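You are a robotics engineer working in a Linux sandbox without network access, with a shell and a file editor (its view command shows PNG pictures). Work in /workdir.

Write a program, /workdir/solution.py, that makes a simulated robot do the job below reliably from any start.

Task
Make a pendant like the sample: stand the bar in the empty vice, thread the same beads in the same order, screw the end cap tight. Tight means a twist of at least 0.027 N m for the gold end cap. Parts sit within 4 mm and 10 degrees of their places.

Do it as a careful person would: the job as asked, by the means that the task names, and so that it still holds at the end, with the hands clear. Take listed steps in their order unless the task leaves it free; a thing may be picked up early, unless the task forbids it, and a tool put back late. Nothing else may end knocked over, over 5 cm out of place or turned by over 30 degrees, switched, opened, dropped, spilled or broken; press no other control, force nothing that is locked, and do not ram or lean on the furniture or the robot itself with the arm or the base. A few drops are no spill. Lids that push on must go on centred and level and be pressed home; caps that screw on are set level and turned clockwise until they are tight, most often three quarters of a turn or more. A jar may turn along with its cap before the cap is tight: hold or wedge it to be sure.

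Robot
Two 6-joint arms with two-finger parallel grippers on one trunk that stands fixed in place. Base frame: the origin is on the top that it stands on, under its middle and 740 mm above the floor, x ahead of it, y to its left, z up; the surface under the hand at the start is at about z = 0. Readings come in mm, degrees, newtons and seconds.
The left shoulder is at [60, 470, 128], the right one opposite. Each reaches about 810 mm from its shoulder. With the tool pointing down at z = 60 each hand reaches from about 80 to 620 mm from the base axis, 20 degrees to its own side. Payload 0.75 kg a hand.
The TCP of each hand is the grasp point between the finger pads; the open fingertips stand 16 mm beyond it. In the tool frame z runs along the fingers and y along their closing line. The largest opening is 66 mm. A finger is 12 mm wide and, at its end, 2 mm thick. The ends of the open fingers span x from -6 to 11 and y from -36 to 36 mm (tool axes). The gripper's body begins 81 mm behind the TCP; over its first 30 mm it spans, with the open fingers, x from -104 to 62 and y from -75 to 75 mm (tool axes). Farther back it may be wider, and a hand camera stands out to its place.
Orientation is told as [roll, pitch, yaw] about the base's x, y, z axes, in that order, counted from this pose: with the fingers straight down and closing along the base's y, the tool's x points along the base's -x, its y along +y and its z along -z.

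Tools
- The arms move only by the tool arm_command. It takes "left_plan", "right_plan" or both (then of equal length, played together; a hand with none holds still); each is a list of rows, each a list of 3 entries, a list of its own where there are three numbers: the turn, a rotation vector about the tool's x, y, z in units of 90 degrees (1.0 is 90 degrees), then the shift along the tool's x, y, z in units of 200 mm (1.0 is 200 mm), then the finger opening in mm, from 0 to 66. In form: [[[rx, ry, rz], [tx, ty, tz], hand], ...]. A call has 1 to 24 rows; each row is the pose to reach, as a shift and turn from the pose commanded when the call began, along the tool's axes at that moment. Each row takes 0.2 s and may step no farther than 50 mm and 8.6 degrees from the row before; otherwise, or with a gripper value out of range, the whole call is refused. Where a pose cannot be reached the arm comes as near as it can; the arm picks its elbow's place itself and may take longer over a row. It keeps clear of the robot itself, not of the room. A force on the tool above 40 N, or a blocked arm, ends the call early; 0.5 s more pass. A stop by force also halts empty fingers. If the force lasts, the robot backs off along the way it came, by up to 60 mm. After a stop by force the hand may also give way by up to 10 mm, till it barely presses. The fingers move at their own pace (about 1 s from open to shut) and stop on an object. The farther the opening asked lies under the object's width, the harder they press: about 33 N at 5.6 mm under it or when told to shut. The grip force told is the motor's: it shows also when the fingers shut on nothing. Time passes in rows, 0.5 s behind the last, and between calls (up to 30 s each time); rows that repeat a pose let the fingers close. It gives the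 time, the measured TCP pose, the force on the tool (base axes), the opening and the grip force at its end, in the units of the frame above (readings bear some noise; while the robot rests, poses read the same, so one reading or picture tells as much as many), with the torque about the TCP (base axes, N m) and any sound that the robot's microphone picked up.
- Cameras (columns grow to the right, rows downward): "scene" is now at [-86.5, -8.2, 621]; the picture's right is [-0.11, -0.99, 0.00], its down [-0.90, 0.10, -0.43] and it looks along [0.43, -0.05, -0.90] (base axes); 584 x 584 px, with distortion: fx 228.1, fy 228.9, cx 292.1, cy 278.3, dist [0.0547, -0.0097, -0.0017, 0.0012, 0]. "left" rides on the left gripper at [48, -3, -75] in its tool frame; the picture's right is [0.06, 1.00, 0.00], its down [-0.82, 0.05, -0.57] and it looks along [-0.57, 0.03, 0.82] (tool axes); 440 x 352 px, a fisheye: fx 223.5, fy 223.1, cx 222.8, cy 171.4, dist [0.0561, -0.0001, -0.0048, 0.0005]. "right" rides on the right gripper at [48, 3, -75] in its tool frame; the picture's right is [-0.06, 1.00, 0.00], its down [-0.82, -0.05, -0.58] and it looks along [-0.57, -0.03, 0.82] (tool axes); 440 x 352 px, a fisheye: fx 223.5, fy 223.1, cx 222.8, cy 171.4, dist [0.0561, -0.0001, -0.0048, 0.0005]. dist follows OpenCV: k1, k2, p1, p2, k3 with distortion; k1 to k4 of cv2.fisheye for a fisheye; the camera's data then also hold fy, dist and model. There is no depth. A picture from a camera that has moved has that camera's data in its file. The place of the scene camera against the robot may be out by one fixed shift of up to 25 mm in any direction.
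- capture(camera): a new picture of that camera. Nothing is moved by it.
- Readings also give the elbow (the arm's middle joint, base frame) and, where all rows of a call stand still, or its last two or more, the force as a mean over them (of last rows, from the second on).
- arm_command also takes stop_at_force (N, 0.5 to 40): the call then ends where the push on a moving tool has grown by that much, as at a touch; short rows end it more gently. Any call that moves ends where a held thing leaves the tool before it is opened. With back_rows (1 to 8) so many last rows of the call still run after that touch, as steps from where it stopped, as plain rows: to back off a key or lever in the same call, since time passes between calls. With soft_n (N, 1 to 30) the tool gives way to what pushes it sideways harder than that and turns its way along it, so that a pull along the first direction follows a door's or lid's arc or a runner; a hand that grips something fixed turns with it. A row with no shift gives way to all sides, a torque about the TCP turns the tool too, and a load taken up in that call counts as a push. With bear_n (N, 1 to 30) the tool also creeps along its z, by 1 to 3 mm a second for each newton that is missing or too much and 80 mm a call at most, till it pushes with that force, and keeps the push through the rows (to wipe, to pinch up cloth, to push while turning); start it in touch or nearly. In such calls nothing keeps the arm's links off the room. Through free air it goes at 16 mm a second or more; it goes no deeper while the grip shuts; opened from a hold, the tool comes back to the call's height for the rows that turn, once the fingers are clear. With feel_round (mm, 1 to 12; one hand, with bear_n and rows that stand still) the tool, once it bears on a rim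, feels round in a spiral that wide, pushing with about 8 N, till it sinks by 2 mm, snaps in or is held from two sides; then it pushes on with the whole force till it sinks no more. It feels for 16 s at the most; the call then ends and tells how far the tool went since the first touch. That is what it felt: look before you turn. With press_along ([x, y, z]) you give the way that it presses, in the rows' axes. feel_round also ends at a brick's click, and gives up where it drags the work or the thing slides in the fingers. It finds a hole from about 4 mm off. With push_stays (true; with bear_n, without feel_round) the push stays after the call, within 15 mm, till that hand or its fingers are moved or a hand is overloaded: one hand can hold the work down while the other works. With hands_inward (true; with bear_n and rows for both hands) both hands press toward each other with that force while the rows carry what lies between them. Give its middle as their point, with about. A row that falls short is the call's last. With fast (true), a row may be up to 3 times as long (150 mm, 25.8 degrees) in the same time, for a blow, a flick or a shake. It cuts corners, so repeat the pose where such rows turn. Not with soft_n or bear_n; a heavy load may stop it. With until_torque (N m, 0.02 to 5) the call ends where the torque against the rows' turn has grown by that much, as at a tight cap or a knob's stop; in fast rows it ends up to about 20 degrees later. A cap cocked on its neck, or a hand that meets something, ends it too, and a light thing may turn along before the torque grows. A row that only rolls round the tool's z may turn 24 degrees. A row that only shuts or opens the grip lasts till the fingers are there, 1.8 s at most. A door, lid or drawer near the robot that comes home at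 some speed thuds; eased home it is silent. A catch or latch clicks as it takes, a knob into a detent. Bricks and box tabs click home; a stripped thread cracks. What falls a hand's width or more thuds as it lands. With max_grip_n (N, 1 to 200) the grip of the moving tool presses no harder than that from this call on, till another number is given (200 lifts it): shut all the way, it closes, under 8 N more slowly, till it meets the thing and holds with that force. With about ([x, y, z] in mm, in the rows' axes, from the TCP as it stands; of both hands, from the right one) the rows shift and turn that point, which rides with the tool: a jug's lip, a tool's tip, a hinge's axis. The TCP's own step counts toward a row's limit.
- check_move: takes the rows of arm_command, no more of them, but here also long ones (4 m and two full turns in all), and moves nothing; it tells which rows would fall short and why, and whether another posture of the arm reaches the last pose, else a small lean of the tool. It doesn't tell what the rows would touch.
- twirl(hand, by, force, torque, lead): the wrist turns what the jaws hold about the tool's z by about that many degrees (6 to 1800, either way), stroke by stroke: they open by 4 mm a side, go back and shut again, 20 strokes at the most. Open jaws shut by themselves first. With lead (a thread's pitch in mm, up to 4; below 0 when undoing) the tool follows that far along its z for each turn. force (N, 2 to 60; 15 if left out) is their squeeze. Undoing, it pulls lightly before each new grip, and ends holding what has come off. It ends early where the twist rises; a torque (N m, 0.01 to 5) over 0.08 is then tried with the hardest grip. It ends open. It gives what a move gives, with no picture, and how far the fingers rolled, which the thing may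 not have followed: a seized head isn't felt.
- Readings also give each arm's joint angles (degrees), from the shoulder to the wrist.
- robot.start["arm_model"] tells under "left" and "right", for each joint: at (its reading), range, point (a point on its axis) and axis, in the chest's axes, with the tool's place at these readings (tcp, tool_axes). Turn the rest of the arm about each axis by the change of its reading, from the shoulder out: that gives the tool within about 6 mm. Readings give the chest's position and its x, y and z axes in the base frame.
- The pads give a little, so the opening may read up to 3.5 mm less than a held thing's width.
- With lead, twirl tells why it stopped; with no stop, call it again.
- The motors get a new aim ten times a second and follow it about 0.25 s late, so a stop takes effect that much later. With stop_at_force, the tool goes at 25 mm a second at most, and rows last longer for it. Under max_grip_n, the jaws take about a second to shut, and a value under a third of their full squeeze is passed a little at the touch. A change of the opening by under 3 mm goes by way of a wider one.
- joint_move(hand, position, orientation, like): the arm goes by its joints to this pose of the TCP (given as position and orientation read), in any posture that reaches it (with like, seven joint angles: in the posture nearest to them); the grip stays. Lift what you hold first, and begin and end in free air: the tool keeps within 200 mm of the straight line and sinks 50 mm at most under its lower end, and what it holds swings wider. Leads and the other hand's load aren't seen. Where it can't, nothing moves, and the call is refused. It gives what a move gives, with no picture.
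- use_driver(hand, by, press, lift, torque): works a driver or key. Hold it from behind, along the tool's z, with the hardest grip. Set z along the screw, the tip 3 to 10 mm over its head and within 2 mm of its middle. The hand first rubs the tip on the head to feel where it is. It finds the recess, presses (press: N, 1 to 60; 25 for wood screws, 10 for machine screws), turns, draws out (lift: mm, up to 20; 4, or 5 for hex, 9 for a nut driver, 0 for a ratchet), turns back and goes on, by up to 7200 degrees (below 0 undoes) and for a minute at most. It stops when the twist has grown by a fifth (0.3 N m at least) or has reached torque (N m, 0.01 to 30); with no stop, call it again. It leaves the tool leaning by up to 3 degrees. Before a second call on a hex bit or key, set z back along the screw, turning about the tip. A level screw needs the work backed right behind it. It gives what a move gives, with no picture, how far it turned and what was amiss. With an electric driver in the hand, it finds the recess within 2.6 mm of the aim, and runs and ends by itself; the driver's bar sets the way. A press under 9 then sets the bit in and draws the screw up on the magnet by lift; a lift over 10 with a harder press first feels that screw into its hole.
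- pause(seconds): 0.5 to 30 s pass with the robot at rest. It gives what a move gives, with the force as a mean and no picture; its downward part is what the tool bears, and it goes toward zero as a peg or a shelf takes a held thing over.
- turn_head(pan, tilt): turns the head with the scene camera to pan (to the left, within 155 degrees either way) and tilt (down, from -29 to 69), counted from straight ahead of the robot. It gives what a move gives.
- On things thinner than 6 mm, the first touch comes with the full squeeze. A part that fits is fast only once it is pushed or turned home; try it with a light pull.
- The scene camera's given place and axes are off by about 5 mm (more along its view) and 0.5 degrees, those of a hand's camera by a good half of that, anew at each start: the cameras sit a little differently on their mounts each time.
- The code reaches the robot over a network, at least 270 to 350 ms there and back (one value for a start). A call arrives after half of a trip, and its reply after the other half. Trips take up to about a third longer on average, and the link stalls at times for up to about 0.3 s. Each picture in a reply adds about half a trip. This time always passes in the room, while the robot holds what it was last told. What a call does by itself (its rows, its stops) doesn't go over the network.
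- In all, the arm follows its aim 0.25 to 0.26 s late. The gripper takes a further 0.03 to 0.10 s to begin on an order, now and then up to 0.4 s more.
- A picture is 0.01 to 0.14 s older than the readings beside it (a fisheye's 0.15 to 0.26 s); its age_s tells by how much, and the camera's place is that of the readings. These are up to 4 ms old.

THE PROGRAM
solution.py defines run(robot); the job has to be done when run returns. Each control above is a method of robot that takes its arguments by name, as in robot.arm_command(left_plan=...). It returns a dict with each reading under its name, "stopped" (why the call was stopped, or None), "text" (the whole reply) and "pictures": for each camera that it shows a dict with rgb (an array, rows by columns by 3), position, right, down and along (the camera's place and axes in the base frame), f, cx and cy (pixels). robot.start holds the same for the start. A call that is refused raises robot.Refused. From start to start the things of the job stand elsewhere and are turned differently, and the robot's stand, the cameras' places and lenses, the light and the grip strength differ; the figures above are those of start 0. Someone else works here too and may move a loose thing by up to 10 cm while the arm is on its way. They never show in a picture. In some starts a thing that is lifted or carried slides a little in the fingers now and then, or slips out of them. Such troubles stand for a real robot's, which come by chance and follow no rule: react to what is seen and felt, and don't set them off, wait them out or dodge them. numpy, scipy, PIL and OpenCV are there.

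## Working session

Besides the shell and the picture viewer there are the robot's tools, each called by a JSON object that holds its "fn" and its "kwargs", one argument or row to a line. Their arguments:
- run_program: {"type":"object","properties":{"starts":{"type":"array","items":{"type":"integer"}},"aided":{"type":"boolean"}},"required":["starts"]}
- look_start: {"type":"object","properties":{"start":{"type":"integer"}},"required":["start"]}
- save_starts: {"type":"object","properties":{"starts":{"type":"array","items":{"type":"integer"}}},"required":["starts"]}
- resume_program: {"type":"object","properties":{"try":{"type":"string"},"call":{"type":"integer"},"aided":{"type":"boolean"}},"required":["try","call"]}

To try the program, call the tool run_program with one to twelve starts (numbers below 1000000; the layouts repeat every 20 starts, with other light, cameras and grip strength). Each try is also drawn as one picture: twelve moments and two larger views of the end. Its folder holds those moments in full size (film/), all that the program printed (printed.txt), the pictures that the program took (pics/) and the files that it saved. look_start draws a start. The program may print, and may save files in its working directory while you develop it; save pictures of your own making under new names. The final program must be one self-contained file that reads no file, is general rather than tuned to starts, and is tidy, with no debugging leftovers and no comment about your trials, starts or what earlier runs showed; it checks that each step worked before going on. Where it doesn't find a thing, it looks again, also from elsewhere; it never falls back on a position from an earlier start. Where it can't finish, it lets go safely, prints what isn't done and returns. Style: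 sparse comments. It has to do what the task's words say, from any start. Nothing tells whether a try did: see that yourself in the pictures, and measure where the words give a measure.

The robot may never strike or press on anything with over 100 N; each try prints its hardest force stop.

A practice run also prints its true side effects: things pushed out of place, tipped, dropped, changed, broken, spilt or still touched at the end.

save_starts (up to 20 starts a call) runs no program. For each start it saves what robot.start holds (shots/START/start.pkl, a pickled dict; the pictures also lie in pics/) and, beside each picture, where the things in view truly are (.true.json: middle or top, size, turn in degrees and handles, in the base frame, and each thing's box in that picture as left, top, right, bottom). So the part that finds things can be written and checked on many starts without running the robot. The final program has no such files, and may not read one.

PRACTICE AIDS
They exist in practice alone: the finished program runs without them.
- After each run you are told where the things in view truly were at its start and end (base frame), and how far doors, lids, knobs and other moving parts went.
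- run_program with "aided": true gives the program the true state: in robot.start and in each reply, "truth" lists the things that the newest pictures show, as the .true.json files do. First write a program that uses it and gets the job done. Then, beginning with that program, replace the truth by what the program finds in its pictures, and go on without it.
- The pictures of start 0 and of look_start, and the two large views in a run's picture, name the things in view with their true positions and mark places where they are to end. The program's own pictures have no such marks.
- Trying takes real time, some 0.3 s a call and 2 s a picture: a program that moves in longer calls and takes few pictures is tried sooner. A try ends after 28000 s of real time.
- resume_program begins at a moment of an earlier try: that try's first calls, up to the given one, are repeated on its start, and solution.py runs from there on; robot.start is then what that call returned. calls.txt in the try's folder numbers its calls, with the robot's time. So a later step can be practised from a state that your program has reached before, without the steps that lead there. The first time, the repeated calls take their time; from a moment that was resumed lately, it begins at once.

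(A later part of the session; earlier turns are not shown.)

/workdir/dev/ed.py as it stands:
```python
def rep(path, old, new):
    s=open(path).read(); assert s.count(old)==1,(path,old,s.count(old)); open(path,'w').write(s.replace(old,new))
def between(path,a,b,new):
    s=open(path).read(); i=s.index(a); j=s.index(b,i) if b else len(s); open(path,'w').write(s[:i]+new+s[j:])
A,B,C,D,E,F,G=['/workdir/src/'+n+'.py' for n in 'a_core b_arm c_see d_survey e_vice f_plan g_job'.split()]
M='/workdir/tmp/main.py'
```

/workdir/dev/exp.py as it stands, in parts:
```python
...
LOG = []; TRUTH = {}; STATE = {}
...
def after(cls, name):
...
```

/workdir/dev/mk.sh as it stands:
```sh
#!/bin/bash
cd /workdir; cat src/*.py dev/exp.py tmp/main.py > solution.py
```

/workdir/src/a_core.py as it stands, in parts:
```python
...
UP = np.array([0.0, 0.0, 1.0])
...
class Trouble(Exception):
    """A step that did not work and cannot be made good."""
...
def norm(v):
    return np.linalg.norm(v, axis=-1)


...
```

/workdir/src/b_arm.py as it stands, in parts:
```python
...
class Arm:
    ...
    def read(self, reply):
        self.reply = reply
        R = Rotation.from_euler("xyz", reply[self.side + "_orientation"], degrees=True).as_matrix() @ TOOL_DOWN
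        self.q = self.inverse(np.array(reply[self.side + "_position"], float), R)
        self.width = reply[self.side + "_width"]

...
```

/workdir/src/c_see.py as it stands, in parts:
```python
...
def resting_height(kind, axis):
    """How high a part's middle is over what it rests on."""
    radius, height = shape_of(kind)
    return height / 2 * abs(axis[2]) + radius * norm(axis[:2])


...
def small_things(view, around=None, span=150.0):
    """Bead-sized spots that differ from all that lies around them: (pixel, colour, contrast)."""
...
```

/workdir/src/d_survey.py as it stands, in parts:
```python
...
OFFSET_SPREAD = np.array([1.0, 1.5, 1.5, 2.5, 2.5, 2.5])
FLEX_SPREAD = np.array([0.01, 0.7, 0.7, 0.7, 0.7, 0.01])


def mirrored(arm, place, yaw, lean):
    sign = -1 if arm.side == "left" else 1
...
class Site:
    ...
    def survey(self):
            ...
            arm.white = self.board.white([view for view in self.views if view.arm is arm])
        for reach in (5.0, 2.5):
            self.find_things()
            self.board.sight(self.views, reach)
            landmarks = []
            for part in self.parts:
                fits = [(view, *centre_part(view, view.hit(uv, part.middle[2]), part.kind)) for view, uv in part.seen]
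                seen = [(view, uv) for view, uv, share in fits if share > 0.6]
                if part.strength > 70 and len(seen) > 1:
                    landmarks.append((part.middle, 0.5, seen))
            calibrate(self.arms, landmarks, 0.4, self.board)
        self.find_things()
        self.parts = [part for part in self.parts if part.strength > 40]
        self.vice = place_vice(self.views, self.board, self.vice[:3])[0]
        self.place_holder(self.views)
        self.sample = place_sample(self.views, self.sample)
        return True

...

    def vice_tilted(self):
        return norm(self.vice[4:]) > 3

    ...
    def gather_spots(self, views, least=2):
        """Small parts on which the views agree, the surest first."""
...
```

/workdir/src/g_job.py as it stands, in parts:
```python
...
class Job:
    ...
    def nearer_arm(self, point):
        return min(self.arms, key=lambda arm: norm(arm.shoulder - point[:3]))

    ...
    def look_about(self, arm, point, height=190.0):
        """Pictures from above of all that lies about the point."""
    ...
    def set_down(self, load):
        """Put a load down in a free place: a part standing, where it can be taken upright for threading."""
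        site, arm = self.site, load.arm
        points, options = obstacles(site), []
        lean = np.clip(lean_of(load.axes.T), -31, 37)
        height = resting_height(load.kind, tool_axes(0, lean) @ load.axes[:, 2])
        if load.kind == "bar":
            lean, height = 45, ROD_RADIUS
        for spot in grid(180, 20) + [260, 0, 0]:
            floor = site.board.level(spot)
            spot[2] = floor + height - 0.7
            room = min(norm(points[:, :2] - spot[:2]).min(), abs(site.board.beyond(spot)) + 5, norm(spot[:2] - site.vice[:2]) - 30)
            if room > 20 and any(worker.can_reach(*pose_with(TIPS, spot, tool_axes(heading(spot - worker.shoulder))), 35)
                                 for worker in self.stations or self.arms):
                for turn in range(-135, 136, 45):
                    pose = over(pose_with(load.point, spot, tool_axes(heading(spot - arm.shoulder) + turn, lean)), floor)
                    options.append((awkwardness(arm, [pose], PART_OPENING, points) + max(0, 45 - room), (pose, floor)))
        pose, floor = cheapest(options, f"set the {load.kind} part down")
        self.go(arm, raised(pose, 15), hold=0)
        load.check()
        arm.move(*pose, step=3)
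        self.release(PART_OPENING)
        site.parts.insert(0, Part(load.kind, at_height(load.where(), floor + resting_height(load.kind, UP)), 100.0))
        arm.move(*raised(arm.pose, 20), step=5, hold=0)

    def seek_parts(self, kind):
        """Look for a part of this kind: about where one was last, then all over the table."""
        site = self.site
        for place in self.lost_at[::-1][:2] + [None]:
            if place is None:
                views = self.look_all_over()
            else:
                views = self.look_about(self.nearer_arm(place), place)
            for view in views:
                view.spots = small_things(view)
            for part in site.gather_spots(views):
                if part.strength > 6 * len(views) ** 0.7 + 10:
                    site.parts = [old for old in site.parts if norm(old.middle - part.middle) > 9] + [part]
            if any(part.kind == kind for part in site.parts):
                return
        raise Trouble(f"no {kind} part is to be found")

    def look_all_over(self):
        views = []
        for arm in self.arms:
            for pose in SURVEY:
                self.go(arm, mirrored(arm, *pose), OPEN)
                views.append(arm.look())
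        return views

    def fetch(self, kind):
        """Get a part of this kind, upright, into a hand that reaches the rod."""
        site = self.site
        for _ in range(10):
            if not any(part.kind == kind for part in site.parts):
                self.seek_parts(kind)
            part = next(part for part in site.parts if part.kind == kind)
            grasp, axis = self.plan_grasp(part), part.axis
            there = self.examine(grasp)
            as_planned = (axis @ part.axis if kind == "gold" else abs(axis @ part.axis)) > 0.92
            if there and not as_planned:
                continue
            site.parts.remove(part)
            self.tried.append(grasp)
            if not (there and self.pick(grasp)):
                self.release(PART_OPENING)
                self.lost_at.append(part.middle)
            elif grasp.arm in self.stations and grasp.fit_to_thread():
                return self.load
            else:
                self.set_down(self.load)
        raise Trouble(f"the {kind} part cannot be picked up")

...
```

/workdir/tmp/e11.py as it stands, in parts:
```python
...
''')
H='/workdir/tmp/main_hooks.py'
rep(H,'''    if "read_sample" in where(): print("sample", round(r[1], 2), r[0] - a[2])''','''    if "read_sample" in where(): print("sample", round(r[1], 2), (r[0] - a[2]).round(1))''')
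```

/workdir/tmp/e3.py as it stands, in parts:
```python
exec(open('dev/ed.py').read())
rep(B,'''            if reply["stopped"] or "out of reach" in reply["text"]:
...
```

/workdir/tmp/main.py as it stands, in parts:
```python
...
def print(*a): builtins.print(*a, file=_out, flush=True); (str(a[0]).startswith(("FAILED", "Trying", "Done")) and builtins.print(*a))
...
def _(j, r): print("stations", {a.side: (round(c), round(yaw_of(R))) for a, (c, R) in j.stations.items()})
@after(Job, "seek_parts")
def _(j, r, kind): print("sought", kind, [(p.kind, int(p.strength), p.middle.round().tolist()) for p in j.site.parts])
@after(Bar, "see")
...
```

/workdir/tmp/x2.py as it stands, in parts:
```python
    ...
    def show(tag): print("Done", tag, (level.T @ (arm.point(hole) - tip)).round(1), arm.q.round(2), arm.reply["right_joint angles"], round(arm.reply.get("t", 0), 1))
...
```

```bash
cd /workdir; for s in 1017 71 116 97; do echo == $s; grep -E "HINT|examine|trouble|!!" runs/045_start$s/out.txt | cut -c1-200; done
```

```text
== 1017
HINT 18 gold 40 [-146.   71.    6.] [('green', 99, 4, 38), ('gold', 93, 4, 1)] ['gold end cap [ 136 -179   18] y-51 t0'] [ 135. -179.   18.]
examine 20 l (-90, 24, -2.5, 28.0) gold True [ 138.1 -178.    18.5] up 1.99 [ 136 -179   18] y-51 t0
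HINT 24 gold 12 [197.  -9.  -6.] [] ['gold end cap [ 136 -179   18] y-51 t0'] [210. 165.   6.]
examine 26 l (90, 12, 2.5, 28.0) gold False [206.7 165.3   6. ] 0 0.32 [ 136 -179   18] y-51 t0
HINT 30 gold 10 [196. -49.  -6.] [] ['gold end cap [ 136 -179   18] y-51 t0'] [250. 165.   6.]
examine 32 r (90, 24, 5, 19.0) gold False [249.5 170.6  18. ] -120 0.55 [ 136 -179   18] y-51 t0
HINT 36 silver 130 [139. -18.   4.] [('silver', 99, 4, 1)] ['silver spacer  [ 343 -146    4] y89 t0', 'silver spacer  [219 108  16] y-92 t0'] [220. 107.  16.]
examine 38 l (90, -12, 5, 18.0) silver True [219.7 108.6  16. ] up 1.58 [ 343 -146    4] y89 t0 [219 108  16] y-92 t0
HINT 42 silver 8 [184. -21.   4.] [] ['silver spacer  [ 343 -146    4] y89 t0', 'silver spacer  [219 108  16] y-92 t0'] [223. 152.  16.]
examine 44 l (-105, 0, 0, 28.0) silver False [221.1 152.4  17.5] 90 0.54 [ 343 -146    4] y89 t0 [219 108  16] y-92 t0
== 71
HINT 18 gold 199 [-2. 34.  6.] [('gold', 99, 4, 1)] ['gold end cap [145 -85  18] y-80 t0'] [145. -85.  18.]
examine 20 l (-90, 24, -2.5, 28.0) gold True [145.5 -84.4  18.5] up 2.12 [145 -85  18] y-80 t0
HINT 24 gold 61 [ 36. -88.  -6.] [] ['gold end cap [145 -85  18] y-80 t0'] [268. -47.   6.]
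examine 26 r (45, 24, 5, 19.0) gold False [266.8 -42.    6. ] -90 0.45 [145 -85  18] y-80 t0
HINT 30 gold 60 [ 85. -82.  -6.] [] ['gold end cap [145 -85  18] y-80 t0'] [261.   2.   6.]
examine 32 r (150, 12, 0, 19.0) gold False [264.9   2.5   6. ] 90 0.22 [145 -85  18] y-80 t0
HINT 36 gold 21 [ 46. -81.   6.] [] ['gold end cap [145 -85  18] y-80 t0'] [260. -37.  18.]
examine 38 r (45, 0, 0, 28.0) gold False [261.5 -41.7  18. ] -90 0.23 [145 -85  18] y-80 t0
HINT 42 silver 123 [ 181. -152.   -8.] [('silver', 99, 4, 0)] ['silver spacer  [333  97   4] y37 t0', 'silver spacer  [ 302 -233    4] y97 t0'] [332.  98.   4.]
examine 44 l (-90, -12, 5, 28.0) silver True [332.2  97.3   4. ] up 1.65 [333  97   4] y37 t0 [ 302 -233    4] y97 t0
HINT 48 silver 32 [ 63. -78.   4.] [] ['silver spacer  [333  97   4] y37 t0', 'silver spacer  [ 302 -233    4] y97 t0'] [257. -20.  16.]
examine 50 l (-180, 12, 5, 28.0) silver False [254.1 -15.6  17.5] 0 0.48 [333  97   4] y37 t0 [ 302 -233    4] y97 t0
HINT 54 silver 24 [108.  16.   4.] [] ['silver spacer  [333  97   4] y37 t0'] [163.  25.  16.]
examine 56 r (15, -12, -2.5, 28.0) silver True [164.1  31.4  16. ] up 1.32 [333  97   4] y37 t0 [ 302 -233    4] y97 t0
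== 116
HINT 18 gold 140 [274. -67.  -6.] [('gold', 93, 4, 0)] ['gold end cap [221 157   6] y-9 t0'] [221. 158.   6.]
examine 20 r (90, 24, -2.5, 28.0) gold True [220.1 158.2   6.5] up 1.64 [221 157   6] y-9 t0
HINT 24 gold 28 [189. -78.  -6.] [] ['gold end cap [221 157   6] y-9 t0'] [233.  73.   6.]
examine 26 l (-150, 24, -2.5, 28.0) gold False [226.8  68.1  18. ] 180 0.73 [221 157   6] y-9 t0
HINT 30 gold 25 [192.  77.  -6.] [] ['gold end cap [221 157   6] y-9 t0'] [78. 75.  6.]
examine 32 l (-90, 24, -2.5, 28.0) gold False [83.9 66.1 18. ] 0 1.15 [221 157   6] y-9 t0
HINT 36 gold 17 [-189.   79.    6.] [('gold', 24, 4, 39), ('silver', 24, 4, 15), ('gold', 17, 3, 12)] ['gold end cap [221 157   6] y-9 t0'] [  79. -306.   18.]
examine 38 r (-60, 12, 0, 28.0) gold False [  85.9 -298.9    6. ] 100 0.49 [221 157   6] y-9 t0
HINT 42 silver 174 [  17. -203.   -8.] [('silver', 99, 4, 1)] ['silver spacer  [359 -98   4] y-64 t0', 'silver spacer  [284 116   4] y-63 t0'] [359. -98.   4.]
examine 44 r (90, -12, 5, 28.0) silver True [358.4 -97.    4. ] up 1.84 [359 -98   4] y-64 t0 [284 116   4] y-63 t0
HINT 48 silver 34 [-185.   61.    4.] [('gold', 31, 4, 24)] ['silver spacer  [284 116   4] y-63 t0'] [  97. -302.   16.]
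examine 50 r (90, 0, 5, 28.0) silver True [  91.9 -307.6    5.5] 90 0.74 [284 116   4] y-63 t0
HINT 54 silver 18 [-185.   41.    4.] [] ['silver spacer  [284 116   4] y-63 t0'] [ 116. -301.   16.]
examine 56 r (60, 0, 2.5, 28.0) silver True [ 118.2 -299.8   17.5] 90 0.62 [284 116   4] y-63 t0
== 97
HINT 18 gold 71 [-149.   70.    6.] [('gold', 99, 4, 1), ('green', 99, 4, 39)] ['gold end cap [ 137 -179   18] y-51 t0'] [ 136. -181.   18.]
examine 20 l (-90, 24, -2.5, 28.0) gold True [ 137.8 -176.7   18.5] up 2.13 [ 137 -179   18] y-51 t0
HINT 24 gold 12 [195. -11.  -6.] [] ['gold end cap [ 137 -179   18] y-51 t0'] [212. 164.   6.]
examine 26 l (90, 12, 5, 19.0) gold False [204.9 166.2   6. ] 0 0.4 [ 137 -179   18] y-51 t0
HINT 30 silver 148 [139. -17.   4.] [('silver', 99, 4, 1)] ['silver spacer  [ 343 -145    4] y89 t0', 'silver spacer  [218 108  16] y-92 t0'] [219. 107.  16.]
examine 32 l (90, -12, 5, 18.0) silver True [219.3 109.3  16. ] up 1.96 [218 108  16] y-92 t0
HINT 36 silver 12 [105.  17.   4.] [] ['silver spacer  [ 343 -145    4] y89 t0', 'silver spacer  [218 108  16] y-92 t0'] [185.  73.  16.]
examine 38 l (-120, -12, -2.5, 28.0) silver False [189.7  70.5  17.5] 90 0.46 [218 108  16] y-92 t0
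```

```bash
cd /workdir; python - <<'EOF'
exec(open('dev/ed.py').read())
between(G,'    def seek_parts(self, kind):','    def look_all_over(self):','''    def signs(self):
        """Lists of what may be parts: those known, those about where a part was lost, those all over the table."""
        yield list(self.site.parts)
        for place in self.lost_at[::-1][:2]:
            yield self.site.note_parts(self.look_about(self.nearer_arm(place), place))
        yield self.site.note_parts(self.look_all_over())

    def locate(self, kind):
        """A part of this kind. A faint sign of one counts only if a closer look bears it out."""
        for signs in self.signs():
            for sign in [part for part in signs if part.kind == kind][:5]:
                if sign.strength >= SURE:
                    return sign
                views = self.look_about(self.nearer_arm(sign.middle), sign.middle, 80)
                self.site.forget(sign)
                for part in self.site.note_parts(views):
                    if part.kind == kind and part.strength > LIKELY:
                        part.strength = SURE
                        return part
        raise Trouble(f"no {kind} part is to be found")

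''')
rep(G,'''            if not any(part.kind == kind for part in site.parts):
                self.seek_parts(kind)
            part = next(part for part in site.parts if part.kind == kind)
''','''            part = self.locate(kind)
''')
rep(G,"            site.parts.remove(part)\n","            site.forget(part)\n")
rep(G,"floor + resting_height(load.kind, UP)), 100.0))","floor + resting_height(load.kind, UP)), SURE))")
rep(D,"if part.strength > 40]","if part.strength > LIKELY]")
rep(D,'''FLEX_SPREAD = np.array([0.01, 0.7, 0.7, 0.7, 0.7, 0.01])
''','''FLEX_SPREAD = np.array([0.01, 0.7, 0.7, 0.7, 0.7, 0.01])
# Votes for a part; a view that shows it plainly gives 25.
LIKELY, SURE = 40.0, 70.0
''')
rep(D,"if part.strength > 70 and len(seen) > 1:","if part.strength > SURE and len(seen) > 1:")
rep(D,'''    def vice_tilted(self):''','''    def note_parts(self, views):
        """Take in the parts that new pictures show. Returns them and the fainter signs, the surest first."""
        for view in views:
            view.spots = small_things(view)
        signs = self.gather_spots(views)
        for part in signs:
            if part.strength > LIKELY:
                self.forget(part)
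                self.parts.append(part)
        return signs

    def forget(self, part):
        self.parts = [other for other in self.parts if norm(other.middle - part.middle) > 9]

    def vice_tilted(self):''')
s=open('tmp/main_hooks.py').read()
s=s.replace('''@after(Job, "seek_parts")
def _(j, r, kind): print("sought", kind, [(p.kind, int(p.strength), p.middle.round().tolist()) for p in j.site.parts])''','''@after(Site, "note_parts")
def _(s, r, views): print("noted", len(LOG), [(p.kind, int(p.strength), p.middle.round().tolist()) for p in r if p.strength > 8][:9])''')
open('tmp/main_hooks.py','w').write(s)
EOF
cp tmp/main_hooks.py tmp/main.py; sh dev/mk.sh; python -c "import solution"; cat src/e_vice.py
```

```text
# ---------------------------------------------------------------- the vice and the bar

VICE_RADIUS, VICE_FOOT, VICE_TOP = 30.0, 6.0, 24.0
VICE_BLOCK, SLOT = np.array([36.0, 28.0]), np.array([17.0, 4.0])
HOLDER, HOLDER_TOP = np.array([36.3, 24.3]), 26.0
# The bar from its foot up: half the tab's width, the depth in a slot, the collar's top, the rod's tip.
TAB, SEAT, COLLAR, BAR = 8.0, 12.0, 18.0, 85.0
ROD_RADIUS, CHAMFER, EYE = 1.5, 0.7, 4.0


def brightness(view):
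    return (view.rgb.astype(np.float32).mean(2) / 255) ** 1.5


def blueness(view):
    return (view.rgb[..., 2].astype(np.float32) / 255) ** 1.5


def fit_edges(views, model, x0, spread, reaches, image=brightness):
    """Fit parameters so that the edges of model(x, view) lie on steps in brightness.

    The model gives points, tangents, the sign of each step (0: either) and a weight (0: hidden).
    Reaches are in mm. Returns the parameters and the share of the points that met an edge.
    """
    x0 = np.array(x0, float)
    x, share = x0.copy(), 0.0
    pictures = [cv2.GaussianBlur(image(view), (0, 0), 0.5) for view in views]
    for reach in reaches:
        sights, visible = [], 0
        for view, picture in zip(views, pictures):
            points, tangents, signs, weight = model(x, view)
            uv, normal = outline_of(view, points, tangents)
            pixels = max(1.5, reach * view.px_per_mm(points[0]))
            weight = weight * view.inside(uv, 3) * np.all(
                [sample(free_pixels(view), uv + k * normal) > 0.9 for k in (-2, 2)], axis=0)
            offset, strength = find_edges(picture, uv, normal, pixels, signs)
            use = (weight > 0) & (strength > 0.03)
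            visible += (weight > 0).sum()
            sights.append((view, use, (uv + normal * offset[:, None])[use], normal[use], weight[use]))
        weights = np.concatenate([s[-1] for s in sights])
        if len(weights) < len(x) + 6:
            return x, 0.0

        def gaps(y):
            return np.concatenate([((view.project(model(y, view)[0][use]) - target) * normal).sum(1)
                                   for view, use, target, normal, _ in sights])

        def misfit(y):
            d = gaps(y) / max(0.3, reach / 6)
            return np.r_[weights * d / (1 + d * d / 2) ** 0.45, 2 * (y - x0) / spread]

        x = least_squares(misfit, x, x_scale=np.minimum(spread, 1.0), max_nfev=10, ftol=1e-3).x
        share = (np.abs(gaps(x)) < 0.7).sum() / visible
    return x, share


def rectangle(size, z, counts):
    """Points and anticlockwise tangents on a level rectangle."""
    corners = np.array([[1, 1, 0], [-1, 1, 0], [-1, -1, 0], [1, -1, 0]]) * np.r_[size / 2, 0] + UP * z
    sides = [along_edges([(corners[k], corners[(k + 1) % 4])], counts[k % 2]) for k in range(4)]
    return [np.concatenate(part) for part in zip(*sides)]


def vice_axes(x):
    return from_rotvec([x[4], x[5], 0]) @ rot_z(x[3])


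def vice_edges(x, view):
    """x: the slot's middle on the block's top, its heading, and the vice's tilt about x and y."""
    R = vice_axes(x)
    eye = R.T @ (view.pos - x[:3]) + UP * VICE_TOP
    t = np.radians(np.arange(0, 360, 9))
    out = np.c_[np.cos(t), np.sin(t), 0 * t]
    far = out @ eye < VICE_RADIUS
    rim = out * VICE_RADIUS + UP * VICE_FOOT * far[:, None]
    past = rim + (eye - rim) * ((np.linspace(VICE_FOOT, VICE_TOP, 5)[:, None] - rim[:, 2]) / (eye - rim)[:, 2])[..., None]
    hidden = (np.abs(past[..., :2]) < VICE_BLOCK / 2 + 1.5).all(-1).any(0)
    top, slot = rectangle(VICE_BLOCK, VICE_TOP, (8, 7)), rectangle(SLOT, VICE_TOP, (7, 2))
    points, tangents = np.r_[rim, top[0], slot[0]], np.r_[np.cross(UP, out), top[1], slot[1]]
    signs = np.r_[np.full(len(rim), -1), np.zeros(len(top[0])), np.full(len(slot[0]), -1)]
    weight = np.r_[0.6 * ~hidden, np.ones(len(top[0]) + len(slot[0]))]
    return x[:3] + (points - UP * VICE_TOP) @ R.T, tangents @ R.T, signs, weight


def holder_edges(x, view):
    """x: the middle of the holder's top and its heading."""
    R = rot_z(x[3])
    eye = R.T @ (view.pos - x[:3])
    points, tangents = rectangle(HOLDER, 0.0, (9, 6))
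    near = (np.cross(tangents, UP) * (eye - points)).sum(1) > 0
    points = points - UP * near[:, None] * (HOLDER_TOP - BOARD_Z)
    return x[:3] + points @ R.T, tangents @ R.T, np.full(len(points), -1), np.ones(len(points))


def nearest_views(views, point, count):
    """The views that show the point largest and unhidden."""
    def size(view):
        uv = view.project(point + 20 * np.array([[1, 0, 0], [-1, 0, 0], [0, 1, 0], [0, -1, 0]]))
        return view.px_per_mm(point) * (view.inside(uv, 4) * sample(free_pixels(view), uv)).mean() ** 2
    return sorted(views, key=size, reverse=True)[:count]


def place_vice(views, board, middle):
    """Fit a vice near `middle`: flat on the board, flat on the table, or propped on the board's edge."""
    views = nearest_views(views, middle, 4)
    out = board.outward(middle)
    guesses = [(board.level(middle), 0.0)]
    if -6 < board.beyond(middle) < VICE_RADIUS + 4:
        slope = np.degrees(np.arctan2(BOARD_Z, VICE_RADIUS + max(board.beyond(middle), 0)))
        guesses.append((VICE_RADIUS * np.sin(np.radians(slope)), slope))
    fits = []
    for level, slope in guesses:
        tilt = slope * np.cross(UP, out)
        top = at_height(middle, level) + from_rotvec(tilt) @ UP * VICE_TOP
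        spread = np.array([4, 4, 1, 20, 0.05, 0.05]) + (slope > 0) * np.array([0, 0, 1, 0, 3, 3])
        fits += [fit_edges(views, vice_edges, np.r_[top, yaw, tilt[:2]], spread, (7, 4, 2)) for yaw in range(0, 180, 30)]
    return max(fits, key=lambda fit: fit[1])


def place_sample(views, place):
    """The top of the sample's vice, found by the cap straight over it."""
    cap = at_height(place, BOARD_Z + VICE_TOP - SEAT + BAR)
    return at_height(find_part(nearest_views(views, cap, 5), "gold", cap, 10)[0], BOARD_Z + VICE_TOP)


def centre_on_sample(view, place):
    """Turn a view's camera till the sample's cap shows where it should. False if the cap is not there."""
    cap = place + UP * (BAR - SEAT)
    seen, fit = find_part([view], "gold", cap, 9, heights=(-6, 0, 6))
    view.R = from_rotvec(np.degrees(np.cross(unit(seen - view.pos), unit(cap - view.pos)))) @ view.R
    return fit > 1 and has_colour([view], Part("gold", cap))


def rod_score(view, foot, tips, free):
    """How well the outline of the rod's free, chamfered end fits, for each place of its tip."""
    axis, sight = unit(tips - foot)[:, None], unit(tips - view.pos)[:, None]
    side = unit(np.cross(axis, sight))
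    turn = np.radians(np.arange(10, 171, 20))[:, None]
    normal = np.cos(turn) * side + np.sin(turn) * np.cross(sight, side)
    rise = (normal * axis).sum(-1, keepdims=True)
    out = unit(normal - rise * axis)
    end = np.where(rise < 0.707, ROD_RADIUS * out - CHAMFER * axis, (ROD_RADIUS - CHAMFER) * out)
    down = np.linspace(1.2, min(free, 24), 10)[:, None] * axis
    points = tips[:, None] + np.concatenate([ROD_RADIUS * side - down, -ROD_RADIUS * side - down, end], axis=1)
    tangents = np.concatenate([down, -down, np.cross(sight, normal)], axis=1)
    uv, outward = outline_of(view, points, tangents)
    return (rim_score(view, uv, outward) + 0.2 * edge_score(view, uv, outward)).mean(1)


def end_score(view, feet, ups):
    """How clearly the rod is there up to its tip and not beyond it."""
    there, beyond = (rod_score(view, feet, feet + ups * length, 6) for length in (BAR, BAR + 7))
    return there - beyond


def tab_score(view, feet, axes):
    """How well the face of the tab, a D with a hole, fits for each place of the bar's foot with its axes."""
    corners = np.array([[-TAB, 0, TAB], [-TAB, 0, 0], [0, 0, 0], [TAB, 0, 0], [TAB, 0, TAB]])
    points, tangents = along_edges([(corners[k], corners[k + 1]) for k in (0, 1, 2, 3)], 6)
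    for radius, turns in ((TAB, np.r_[10:50:12, 134:180:12]), (EYE, np.arange(0, 360, 30))):
        out = np.array([rot_y(-turn)[:, 0] for turn in turns])
        points, tangents = np.r_[points, UP * TAB + radius * out], np.r_[tangents, np.cross(out, [0, 1, 0])]
    turned = axes.swapaxes(1, 2)
    return edge_score(view, *outline_of(view, feet[:, None] + (points + [0, ROD_RADIUS, 0]) @ turned, tangents @ turned)).mean(1)


def share_followed(views, patch, shift):
    """What share of the hand's shift between two pictures the surface at `patch` has followed."""
    shares = np.linspace(-0.3, 1.5, 19)
    colours = []
    for view, sign in zip(views, (-0.5, 0.5)):
        uv = view.project(patch + sign * shares[:, None, None] * shift)
        seen = sample(free_pixels(view), uv) > 0.9
        colours.append(np.where(seen[..., None], sample(to_lab(view.rgb), uv), np.nan))
    return shares[np.nanmean(norm(colours[0] - colours[1]), axis=1).argmin()]


def stack_colours(view, collar):
    """For each colour, how much of it shows at each mm up a pendant from its collar."""
    heights = np.arange(0.5, BAR - COLLAR + 12)
    votes = np.zeros((len(heights), len(SIDE_HUES)))
    front = unit(at_height(view.pos - collar, 0))
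    for turn in (-20, 0, 20):
        uv = view.project(collar + heights[:, None] * UP + 6.3 * rot_z(turn) @ front)
        seen = view.inside(uv, 2) & (sample(free_pixels(view), uv) > 0.9)
        votes[np.arange(len(uv)), side_colours(sample(view.rgb.astype(np.float32), uv) / view.arm.white)] += seen
    return dict(zip(SIDE_HUES, votes.T))


def read_order(colours):
    """The beads, from the collar up, that best explain the colours below the cap."""
    best = {0: (0.0, [])}
    for top in range(1, int(BAR - COLLAR) - 2):
        options = []
        for kind in colours:
            low = top - int(shape_of(kind)[1])
            if kind != "gold" and low in best:
                options.append((best[low][0] + colours[kind][low:top].sum(), best[low][1] + [kind]))
        if options:
            best[top] = max(options)
    return max((score + colours["gold"][top:top + int(CAP[1])].sum(), order) for top, (score, order) in best.items())[1]
```

{"fn": "run_program", "kwargs": {
  "starts": [1017,217,218,200,201,202,203,204,205,206],
  "aided": true
}}

```text
start 1017: the program ran to its end; ended at 1486 s after 925 calls; force stops 0; side effects: none; picture: runs/046_start1017/film.png
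truly, at the start (base frame, mm): bead vice middle [236.0, 197.0, 12.0], turned -129.0 degrees; pendant bar middle [249.0, 44.0, 57.0], turned -179.0 degrees; silver spacer bead middle [349.0, -144.0, 4.0], turned 89.0 degrees; teal drum bead middle [344.0, -85.0, 6.0], turned -114.0 degrees; purple drum bead middle [154.0, 26.0, 18.0], turned 42.0 degrees; orange drum bead middle [393.0, 56.0, 6.0], turned 92.0 degrees; blue drum bead middle [473.0, 56.0, 6.0], turned -127.0 degrees; silver spacer bead middle [224.0, 109.0, 16.0], turned -92.0 degrees; gold end cap middle [143.0, -178.0, 18.0], turned -51.0 degrees; pink drum bead middle [213.0, -190.0, 18.0], turned 91.0 degrees; sample pendant middle [169.0, 104.0, 64.0], turned 91.0 degrees; beading board middle [210.0, -30.0, 13.0], turned 91.0 degrees; green drum bead middle [164.0, -147.0, 18.0], turned 91.0 degrees
truly, at the end (base frame, mm): bead vice middle [236.0, 197.0, 12.0], turned -138.0 degrees; pendant bar middle [236.0, 197.0, 54.0], turned -140.0 degrees; silver spacer bead middle [236.0, 197.0, 34.0], turned 145.0 degrees; teal drum bead middle [236.0, 197.0, 43.0], turned -98.0 degrees; purple drum bead middle [237.0, 197.0, 54.0], turned 29.0 degrees; orange drum bead middle [236.0, 197.0, 65.0], turned 65.0 degrees; blue drum bead middle [236.0, 197.0, 76.0], turned -151.0 degrees; silver spacer bead middle [236.0, 197.0, 86.0], turned -162.0 degrees; gold end cap middle [236.0, 197.0, 97.0], turned -54.0 degrees; pink drum bead middle [213.0, -190.0, 18.0], turned 91.0 degrees; green drum bead middle [164.0, -147.0, 18.0], turned 91.0 degrees; sample pendant middle [169.0, 104.0, 64.0], turned 91.0 degrees
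Done: the cap took a twist of 0.063 N m.

start 217: the program ran to its end; ended at 1377 s after 821 calls; force stops 0; side effects: none; picture: runs/046_start217/film.png
truly, at the start (base frame, mm): bead vice middle [236.0, 197.0, 12.0], turned -129.0 degrees; pendant bar middle [249.0, 44.0, 57.0], turned -179.0 degrees; silver spacer bead middle [349.0, -144.0, 4.0], turned 89.0 degrees; teal drum bead middle [344.0, -85.0, 6.0], turned -114.0 degrees; purple drum bead middle [154.0, 26.0, 18.0], turned 42.0 degrees; orange drum bead middle [393.0, 56.0, 6.0], turned 92.0 degrees; blue drum bead middle [473.0, 56.0, 6.0], turned -127.0 degrees; silver spacer bead middle [224.0, 109.0, 16.0], turned -92.0 degrees; gold end cap middle [143.0, -178.0, 18.0], turned -51.0 degrees; pink drum bead middle [213.0, -190.0, 18.0], turned 91.0 degrees; green drum bead middle [164.0, -147.0, 18.0], turned 91.0 degrees; beading board middle [210.0, -30.0, 13.0], turned 91.0 degrees; sample pendant middle [169.0, 104.0, 64.0], turned 91.0 degrees
truly, at the end (base frame, mm): bead vice middle [236.0, 198.0, 12.0], turned -140.0 degrees; pendant bar middle [236.0, 197.0, 54.0], turned -140.0 degrees; teal drum bead middle [236.0, 197.0, 43.0], turned -97.0 degrees; purple drum bead middle [237.0, 197.0, 54.0], turned 33.0 degrees; orange drum bead middle [237.0, 196.0, 65.0], turned 66.0 degrees; blue drum bead middle [237.0, 196.0, 76.0], turned -138.0 degrees; silver spacer bead middle [238.0, 196.0, 86.0], turned -137.0 degrees; gold end cap middle [237.0, 196.0, 97.0], turned -55.0 degrees; pink drum bead middle [213.0, -190.0, 18.0], turned 91.0 degrees; green drum bead middle [164.0, -147.0, 18.0], turned 91.0 degrees; sample pendant middle [169.0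, 104.0, 64.0], turned 91.0 degrees
Done: the cap took a twist of 0.088 N m.

start 218: the program ran to its end; ended at 1149 s after 691 calls; force stops 0; side effects: none; picture: runs/046_start218/film.png
truly, at the start (base frame, mm): bead vice middle [124.0, 182.0, 24.0], turned 85.0 degrees; pendant bar middle [191.0, 200.0, 57.0], turned 179.0 degrees; silver spacer bead middle [166.0, 258.0, 16.0], turned -145.0 degrees; teal drum bead middle [313.0, 172.0, 6.0], turned -124.0 degrees; purple drum bead middle [269.0, 89.0, 6.0], turned 152.0 degrees; orange drum bead middle [343.0, 84.0, 6.0], turned -137.0 degrees; blue drum bead middle [185.0, -151.0, 6.0], turned 140.0 degrees; gold end cap middle [361.0, 319.0, 6.0], turned -158.0 degrees; sample pendant middle [114.0, 264.0, 64.0], turned 89.0 degrees; folded purple t-shirt middle [204.0, -823.0, 31.0], turned 91.0 degrees
truly, at the end (base frame, mm): bead vice middle [122.0, 180.0, 24.0], turned 72.0 degrees; pendant bar middle [122.0, 180.0, 66.0], turned -110.0 degrees; silver spacer bead middle [122.0, 180.0, 98.0], turned 54.0 degrees; teal drum bead middle [122.0, 180.0, 55.0], turned 160.0 degrees; purple drum bead middle [122.0, 180.0, 66.0], turned 77.0 degrees; orange drum bead middle [122.0, 180.0, 77.0], turned 163.0 degrees; blue drum bead middle [122.0, 180.0, 88.0], turned 65.0 degrees; silver spacer bead middle [121.0, 180.0, 46.0], turned -46.0 degrees; gold end cap middle [122.0, 180.0, 109.0], turned 96.0 degrees; sample pendant middle [114.0, 264.0, 64.0], turned 89.0 degrees; beading board middle [149.0, 128.0, 13.0], turned 89.0 degrees
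Done: the cap took a twist of 0.083 N m.

start 200: the program ran to its end; ended at 1159 s after 734 calls; force stops 0; side effects: none; picture: runs/046_start200/film.png
truly, at the start (base frame, mm): bead vice middle [162.0, -145.0, 24.0], turned -174.0 degrees; pendant bar middle [181.0, -83.0, 57.0], turned 0.0 degrees; silver spacer bead middle [353.0, 113.0, 4.0], turned -138.0 degrees; teal drum bead middle [129.0, 76.0, 6.0], turned 56.0 degrees; purple drum bead middle [208.0, 12.0, 18.0], turned 43.0 degrees; orange drum bead middle [60.0, 158.0, 6.0], turned -55.0 degrees; blue drum bead middle [427.0, 78.0, 6.0], turned 4.0 degrees; silver spacer bead middle [281.0, 2.0, 16.0], turned 152.0 degrees; gold end cap middle [150.0, 28.0, 18.0], turned 80.0 degrees; sample pendant middle [260.0, -145.0, 64.0], turned -90.0 degrees; green drum bead middle [269.0, 106.0, 18.0], turned -90.0 degrees; pink drum bead middle [221.0, 150.0, 18.0], turned -90.0 degrees; beading board middle [221.0, -10.0, 13.0], turned -90.0 degrees
truly, at the end (base frame, mm): bead vice middle [161.0, -144.0, 24.0], turned 172.0 degrees; silver spacer bead middle [162.0, -144.0, 46.0], turned 150.0 degrees; teal drum bead middle [161.0, -144.0, 55.0], turned 115.0 degrees; purple drum bead middle [161.0, -145.0, 66.0], turned 26.0 degrees; orange drum bead middle [161.0, -144.0, 77.0], turned -53.0 degrees; blue drum bead middle [161.0, -145.0, 88.0], turned -23.0 degrees; silver spacer bead middle [161.0, -145.0, 98.0], turned 149.0 degrees; gold end cap middle [161.0, -144.0, 109.0], turned 65.0 degrees; sample pendant middle [260.0, -145.0, 64.0], turned -90.0 degrees; pink drum bead middle [221.0, 150.0, 18.0], turned -90.0 degrees; green drum bead middle [269.0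, 106.0, 18.0], turned -90.0 degrees
Done: the cap took a twist of 0.077 N m.

start 201: the program ran to its end; ended at 1367 s after 811 calls; force stops 0; side effects: none; picture: runs/046_start201/film.png
truly, at the start (base frame, mm): bead vice middle [183.0, -182.0, 12.0], turned -89.0 degrees; pendant bar middle [269.0, 133.0, 57.0], turned -180.0 degrees; silver spacer bead middle [159.0, 44.0, 16.0], turned 0.0 degrees; teal drum bead middle [350.0, 42.0, 6.0], turned -32.0 degrees; purple drum bead middle [154.0, 1.0, 18.0], turned 143.0 degrees; orange drum bead middle [324.0, -22.0, 6.0], turned -175.0 degrees; silver spacer bead middle [89.0, -53.0, 4.0], turned 83.0 degrees; gold end cap middle [302.0, -98.0, 18.0], turned 74.0 degrees; sample pendant middle [190.0, 195.0, 64.0], turned 90.0 degrees; pink drum bead middle [229.0, -100.0, 18.0], turned 90.0 degrees; green drum bead middle [181.0, -56.0, 18.0], turned 90.0 degrees
truly, at the end (base frame, mm): bead vice middle [183.0, -181.0, 12.0], turned -101.0 degrees; pendant bar middle [183.0, -181.0, 54.0], turned 77.0 degrees; teal drum bead middle [183.0, -181.0, 43.0], turned -32.0 degrees; purple drum bead middle [183.0, -181.0, 54.0], turned 127.0 degrees; orange drum bead middle [183.0, -180.0, 65.0], turned -115.0 degrees; blue drum bead middle [183.0, -180.0, 76.0], turned -143.0 degrees; silver spacer bead middle [183.0, -180.0, 86.0], turned 172.0 degrees; gold end cap middle [183.0, -181.0, 97.0], turned 73.0 degrees; sample pendant middle [190.0, 195.0, 64.0], turned 90.0 degrees; pink drum bead middle [229.0, -100.0, 18.0], turned 90.0 degrees; beading board middle [229.0, 60.0, 13.0], turned 90.0 degrees; green drum bead middle [181.0, -56.0, 18.0], turned 90.0 degrees
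Trying again: the silver bead is beside the rod
Trying again: the silver bead is beside the rod
Done: the cap took a twist of 0.080 N m.

start 202: the program ran to its end; ended at 1262 s after 813 calls; force stops 0; side effects: none; picture: runs/046_start202/film.png
truly, at the start (base frame, mm): bead vice middle [293.0, 11.0, 24.0], turned 74.0 degrees; pendant bar middle [275.0, 86.0, 57.0], turned -179.0 degrees; silver spacer bead middle [159.0, 5.0, 16.0], turned 11.0 degrees; teal drum bead middle [188.0, -43.0, 18.0], turned -61.0 degrees; purple drum bead middle [206.0, -217.0, 6.0], turned 113.0 degrees; orange drum bead middle [367.0, 168.0, 6.0], turned -39.0 degrees; blue drum bead middle [323.0, -81.0, 7.0], turned -85.0 degrees; silver spacer bead middle [303.0, 103.0, 16.0], turned -148.0 degrees; gold end cap middle [111.0, 86.0, 6.0], turned 97.0 degrees; sample pendant middle [196.0, 147.0, 64.0], turned 91.0 degrees; pink drum bead middle [238.0, -148.0, 18.0], turned 91.0 degrees; beading board middle [236.0, 12.0, 13.0], turned 91.0 degrees; green drum bead middle [189.0, -105.0, 18.0], turned 91.0 degrees
truly, at the end (base frame, mm): bead vice middle [292.0, 12.0, 24.0], turned 63.0 degrees; teal drum bead middle [292.0, 12.0, 55.0], turned -54.0 degrees; purple drum bead middle [291.0, 12.0, 66.0], turned -156.0 degrees; orange drum bead middle [291.0, 12.0, 77.0], turned -68.0 degrees; blue drum bead middle [292.0, 12.0, 88.0], turned -95.0 degrees; silver spacer bead middle [291.0, 12.0, 98.0], turned -179.0 degrees; gold end cap middle [291.0, 12.0, 109.0], turned 115.0 degrees; sample pendant middle [196.0, 146.0, 64.0], turned 91.0 degrees; pink drum bead middle [238.0, -148.0, 18.0], turned 91.0 degrees; green drum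 bead middle [189.0, -105.0, 18.0], turned 91.0 degrees
Done: the cap took a twist of 0.095 N m.

start 203: the program ran to its end; ended at 1216 s after 772 calls; force stops 0; side effects: none; picture: runs/046_start203/film.png
truly, at the start (base frame, mm): bead vice middle [174.0, 138.0, 24.0], turned 159.0 degrees; pendant bar middle [269.0, 183.0, 57.0], turned 180.0 degrees; silver spacer bead middle [189.0, 34.0, 16.0], turned -152.0 degrees; teal drum bead middle [199.0, -79.0, 18.0], turned -141.0 degrees; purple drum bead middle [293.0, 110.0, 18.0], turned 83.0 degrees; orange drum bead middle [272.0, -125.0, 6.0], turned -6.0 degrees; blue drum bead middle [439.0, -38.0, 6.0], turned 114.0 degrees; silver spacer bead middle [404.0, -9.0, 4.0], turned -177.0 degrees; gold end cap middle [261.0, 124.0, 18.0], turned 104.0 degrees; pink drum bead middle [229.0, -50.0, 18.0], turned 90.0 degrees; green drum bead middle [181.0, -6.0, 18.0], turned 90.0 degrees; sample pendant middle [190.0, 245.0, 64.0], turned 90.0 degrees; beading board middle [229.0, 110.0, 13.0], turned 90.0 degrees
truly, at the end (base frame, mm): bead vice middle [174.0, 136.0, 24.0], turned 147.0 degrees; silver spacer bead middle [173.0, 135.0, 98.0], turned -153.0 degrees; teal drum bead middle [174.0, 135.0, 55.0], turned -141.0 degrees; purple drum bead middle [174.0, 135.0, 66.0], turned 56.0 degrees; orange drum bead middle [173.0, 135.0, 77.0], turned -18.0 degrees; blue drum bead middle [173.0, 135.0, 88.0], turned 117.0 degrees; silver spacer bead middle [174.0, 136.0, 46.0], turned -66.0 degrees; gold end cap middle [174.0, 135.0, 109.0], turned 76.0 degrees; sample pendant middle [190.0, 245.0, 64.0], turned 90.0 degrees; beading board middle [229.0, 110.0,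 13.0], turned 90.0 degrees; pink drum bead middle [229.0, -50.0, 18.0], turned 90.0 degrees
Done: the cap took a twist of 0.113 N m.

start 204: the program ran to its end; ended at 1484 s after 883 calls; force stops 0; side effects: none; picture: runs/046_start204/film.png
truly, at the start (base frame, mm): bead vice middle [282.0, 103.0, 19.0], turned -77.0 degrees; pendant bar middle [219.0, 133.0, 57.0], turned 180.0 degrees; silver spacer bead middle [135.0, -145.0, 4.0], turned -103.0 degrees; teal drum bead middle [123.0, 49.0, 18.0], turned 173.0 degrees; purple drum bead middle [357.0, -168.0, 6.0], turned -141.0 degrees; orange drum bead middle [320.0, -156.0, 6.0], turned -54.0 degrees; blue drum bead middle [121.0, -9.0, 18.0], turned -78.0 degrees; silver spacer bead middle [51.0, -196.0, 4.0], turned 130.0 degrees; gold end cap middle [146.0, 248.0, 18.0], turned -16.0 degrees; pink drum bead middle [179.0, -100.0, 18.0], turned 90.0 degrees; sample pendant middle [140.0, 195.0, 64.0], turned 90.0 degrees; beading board middle [179.0, 60.0, 13.0], turned 90.0 degrees; green drum bead middle [131.0, -56.0, 18.0], turned 90.0 degrees
truly, at the end (base frame, mm): bead vice middle [294.0, 102.0, 12.0], turned -87.0 degrees; teal drum bead middle [294.0, 102.0, 43.0], turned 172.0 degrees; purple drum bead middle [293.0, 102.0, 54.0], turned -101.0 degrees; orange drum bead middle [294.0, 102.0, 65.0], turned -21.0 degrees; blue drum bead middle [293.0, 102.0, 76.0], turned -126.0 degrees; silver spacer bead middle [293.0, 102.0, 86.0], turned -98.0 degrees; gold end cap middle [294.0, 102.0, 97.0], turned -26.0 degrees; sample pendant middle [140.0, 195.0, 64.0], turned 90.0 degrees; pink drum bead middle [179.0, -100.0, 18.0], turned 90.0 degrees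; beading board middle [179.0, 60.0, 13.0], turned 90.0 degrees
Done: the cap took a twist of 0.076 N m.

start 205: the program ran to its end; ended at 1178 s after 726 calls; force stops 0; side effects: none; picture: runs/046_start205/film.png
truly, at the start (base frame, mm): bead vice middle [170.0, -50.0, 24.0], turned 1.0 degrees; pendant bar middle [219.0, 83.0, 57.0], turned 180.0 degrees; silver spacer bead middle [15.0, -138.0, 4.0], turned -62.0 degrees; teal drum bead middle [139.0, 270.0, 6.0], turned -138.0 degrees; purple drum bead middle [363.0, -63.0, 6.0], turned 116.0 degrees; orange drum bead middle [344.0, 119.0, 6.0], turned 45.0 degrees; blue drum bead middle [244.0, 174.0, 18.0], turned 115.0 degrees; silver spacer bead middle [295.0, 17.0, 4.0], turned 38.0 degrees; gold end cap middle [169.0, -120.0, 18.0], turned 110.0 degrees; beading board middle [179.0, 10.0, 13.0], turned 90.0 degrees; sample pendant middle [140.0, 145.0, 64.0], turned 90.0 degrees; pink drum bead middle [179.0, -150.0, 18.0], turned 90.0 degrees; green drum bead middle [131.0, -106.0, 18.0], turned 90.0 degrees
truly, at the end (base frame, mm): bead vice middle [171.0, -50.0, 24.0], turned -7.0 degrees; pendant bar middle [171.0, -50.0, 66.0], turned 171.0 degrees; silver spacer bead middle [171.0, -50.0, 98.0], turned -135.0 degrees; teal drum bead middle [171.0, -50.0, 55.0], turned -163.0 degrees; purple drum bead middle [170.0, -50.0, 66.0], turned 121.0 degrees; orange drum bead middle [171.0, -50.0, 77.0], turned 29.0 degrees; blue drum bead middle [171.0, -50.0, 88.0], turned 87.0 degrees; silver spacer bead middle [172.0, -50.0, 46.0], turned 27.0 degrees; gold end cap middle [171.0, -50.0, 109.0], turned -139.0 degrees; pink drum bead middle [179.0, -150.0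, 18.0], turned 90.0 degrees; sample pendant middle [140.0, 145.0, 64.0], turned 90.0 degrees; green drum bead middle [131.0, -106.0, 18.0], turned 90.0 degrees
Done: the cap took a twist of 0.052 N m.

start 206: the program ran to its end; ended at 1115 s after 717 calls; force stops 0; side effects: none; picture: runs/046_start206/film.png
truly, at the start (base frame, mm): bead vice middle [102.0, -219.0, 12.0], turned 165.0 degrees; pendant bar middle [269.0, 33.0, 57.0], turned 180.0 degrees; silver spacer bead middle [274.0, -150.0, 16.0], turned 77.0 degrees; teal drum bead middle [426.0, -69.0, 6.0], turned -13.0 degrees; purple drum bead middle [291.0, -45.0, 18.0], turned 88.0 degrees; orange drum bead middle [107.0, -157.0, 6.0], turned 147.0 degrees; blue drum bead middle [221.0, 187.0, 6.0], turned 18.0 degrees; silver spacer bead middle [85.0, -108.0, 4.0], turned -85.0 degrees; gold end cap middle [307.0, -97.0, 18.0], turned 73.0 degrees; beading board middle [229.0, -40.0, 13.0], turned 90.0 degrees; sample pendant middle [190.0, 95.0, 64.0], turned 90.0 degrees; green drum bead middle [181.0, -156.0, 18.0], turned 90.0 degrees; pink drum bead middle [229.0, -200.0, 18.0], turned 90.0 degrees
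truly, at the end (base frame, mm): bead vice middle [101.0, -218.0, 12.0], turned 157.0 degrees; silver spacer bead middle [102.0, -218.0, 86.0], turned 86.0 degrees; teal drum bead middle [101.0, -218.0, 43.0], turned 4.0 degrees; purple drum bead middle [102.0, -218.0, 54.0], turned 87.0 degrees; orange drum bead middle [102.0, -218.0, 65.0], turned 169.0 degrees; blue drum bead middle [102.0, -218.0, 76.0], turned -4.0 degrees; silver spacer bead middle [101.0, -218.0, 34.0], turned -111.0 degrees; gold end cap middle [101.0, -218.0, 97.0], turned 78.0 degrees; pink drum bead middle [229.0, -200.0, 18.0], turned 90.0 degrees; green drum bead middle [181.0, -156.0, 18.0], turned 90.0 degrees; sample pendant middle [190.0, 95.0, 64.0], turned 90.0 degrees; beading board middle [229.0, -40.0, 13.0], turned 90.0 degrees
Done: the cap took a twist of 0.079 N m.
```

```bash
cd /workdir; grep -n -B7 -A2 "Trying" runs/046_start201/out.txt | cut -c1-260; echo; grep -h "off_rod" runs/046*/out.txt | awk '{printf "%s ", $3}'; echo; grep -h "followed" runs/046*/out.txt | awk '{printf "%.1f ", $2}'; echo;  grep -h "off_beads" runs/046*/out.txt | awk '{printf "%.1f ", $2}'; echo; grep "noted" runs/046*/out.txt | cut -c1-220; grep '!!' runs/046*/out.txt | cut -c1-250
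```

```text
19-stations {'right': (0, 75)}
20-  rod 28 [ 0.8 -0.3 73. ] 0.89 [ 178 -182   54] y92 t0
21-examine 30 r (-75, 0, 0, 28.0) silver False [ 87.3 -60.8   5.5] 50 -0.02 [155  43  16] y0 t0
22-examine 32 r (75, 0, 0, 28.0) silver True [154.  43.  16.] up 1.42 [155  43  16] y0 t0
23-  grip thread/fetch/pick 9.6 33.3
24-  peck 36 [-0.5  0.3] IN  7.8 rod [ 0.8 -0.2 72.5] 0.9 load [ 0.7  0.  13.5] | 75.5>73.6 71.4>69.9 66.9>64.7
25-  off_rod 37 4.8 [-3.5  0.2 13.5]
26:Trying again: the silver bead is beside the rod
27-  down silver [382.  -3.   4.] -1
28-  threaded False -0.06 [-0.6  1.4  0. ] [378  -5   4] y-7 t0 [ 27 -99   4] y83 t0
29-examine 43 r (60, 0, 0, 28.0) silver True [377.1  -5.3   4. ] up 1.44 [378  -5   4] y-7 t0
30-  grip thread/fetch/pick 9.3 32.8
31-  peck 47 [ 1.6 -0.8] out -1.3 rod [ 0.1 -0.1 73. ] 0.8 load [ 2.  -0.1 10.6] | -20.5>-24.0 76.0>75.2 72.5>74.8 71.8>74.6 71.5>74.6 71.5>74.3
32-  peck 50 [-0.2  0.2] IN  5.6 rod [ 0.5 -0.3 73. ] 0.9 load [ 1.  -0.2 12.5] | 83.0>82.0 76.0>76.2 73.1>71.8 68.7>67.4
33-  off_rod 51 4.2 [-3.1  0.4 12.5]
34:Trying again: the silver bead is beside the rod
35-  down silver [383.  -2.   4.] -1
36-  threaded False -0.21 [0.  1.1 0. ] [379  -4   4] y-12 t0 [ 27 -99   4] y83 t0

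0.7 0.8 0.4 0.8 0.5 0.7 0.6 0.5 0.8 0.6 0.5 0.7 4.8 4.2 1.8 0.7 1.1 0.5 0.9 1.1 1.3 0.6 0.8 0.9 0.7 1.3 1.2 0.9 0.6 0.3 1.0 0.3 0.9 0.6 0.6 0.3 1.3 0.2 0.9 0.1 1.0 0.6 0.7 0.9 1.3 0.8 0.2 0.8 0.2 0.7 0.9 0.2 1.2 0.9 0.7 1.3 0.4 0.2 0.1 0.8 1.0 0.7 
0.0 -0.1 -0.1 0.7 0.7 0.7 0.8 0.8 0.8 0.8 0.7 0.0 0.6 0.8 
0.8 1.0 0.6 0.3 0.1 0.7 1.0 0.0 1.2 0.4 0.7 0.1 0.4 0.3 0.4 0.3 0.2 0.6 0.4 2.0 
runs/046_start1017/out.txt:noted 119 [('green', 149, [158.0, -148.0, 18.0]), ('pink', 136, [206.0, -191.0, 18.0]), ('gold', 28, [135.0, -180.0, 18.0]), ('gold', 14, [211.0, 166.0, 6.0])]
runs/046_start1017/out.txt:noted 123 [('green', 99, [158.0, -148.0, 18.0]), ('gold', 93, [137.0, -180.0, 18.0]), ('pink', 74, [208.0, -192.0, 18.0])]
runs/046_start201/out.txt:noted 117 [('green', 74, [176.0, -56.0, 18.0]), ('silver', 49, [27.0, -99.0, 4.0]), ('pink', 48, [224.0, -100.0, 18.0])]
runs/046_start201/out.txt:noted 121 [('silver', 99, [27.0, -99.0, 4.0])]
runs/046_start204/out.txt:noted 105 [('green', 74, [126.0, -54.0, 18.0]), ('pink', 74, [175.0, -97.0, 18.0])]
runs/046_start204/out.txt:noted 119 [('green', 249, [126.0, -54.0, 18.0]), ('pink', 197, [174.0, -97.0, 18.0]), ('silver', 99, [39.0, -270.0, 4.0]), ('gold', 93, [135.0, 249.0, 18.0]), ('silver', 20, [153.0, 169.0, 16.0]
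runs/046_start206/out.txt:noted 94 [('silver', 99, [252.0, -105.0, 16.0]), ('gold', 50, [311.0, -98.0, 18.0])]
runs/046_start206/out.txt:noted 109 [('gold', 76, [312.0, -98.0, 18.0])]
runs/046_start217/out.txt:noted 113 [('pink', 99, [208.0, -192.0, 18.0]), ('green', 99, [158.0, -148.0, 18.0]), ('gold', 99, [137.0, -180.0, 18.0])]
runs/046_start218/out.txt:noted 89 [('silver', 97, [165.0, 259.0, 16.0])]
runs/046_start218/out.txt:noted 106 [('gold', 79, [359.0, 317.0, 6.0])]
runs/046_start205/out.txt:  !! 406 arm_command None ["right hand out of reach, approached as far as the arm can: row 19 (row 19: the arm would meet the robot's body; short by 16.0 mm and 4.0 degrees)"] thread/fetch/examine
```

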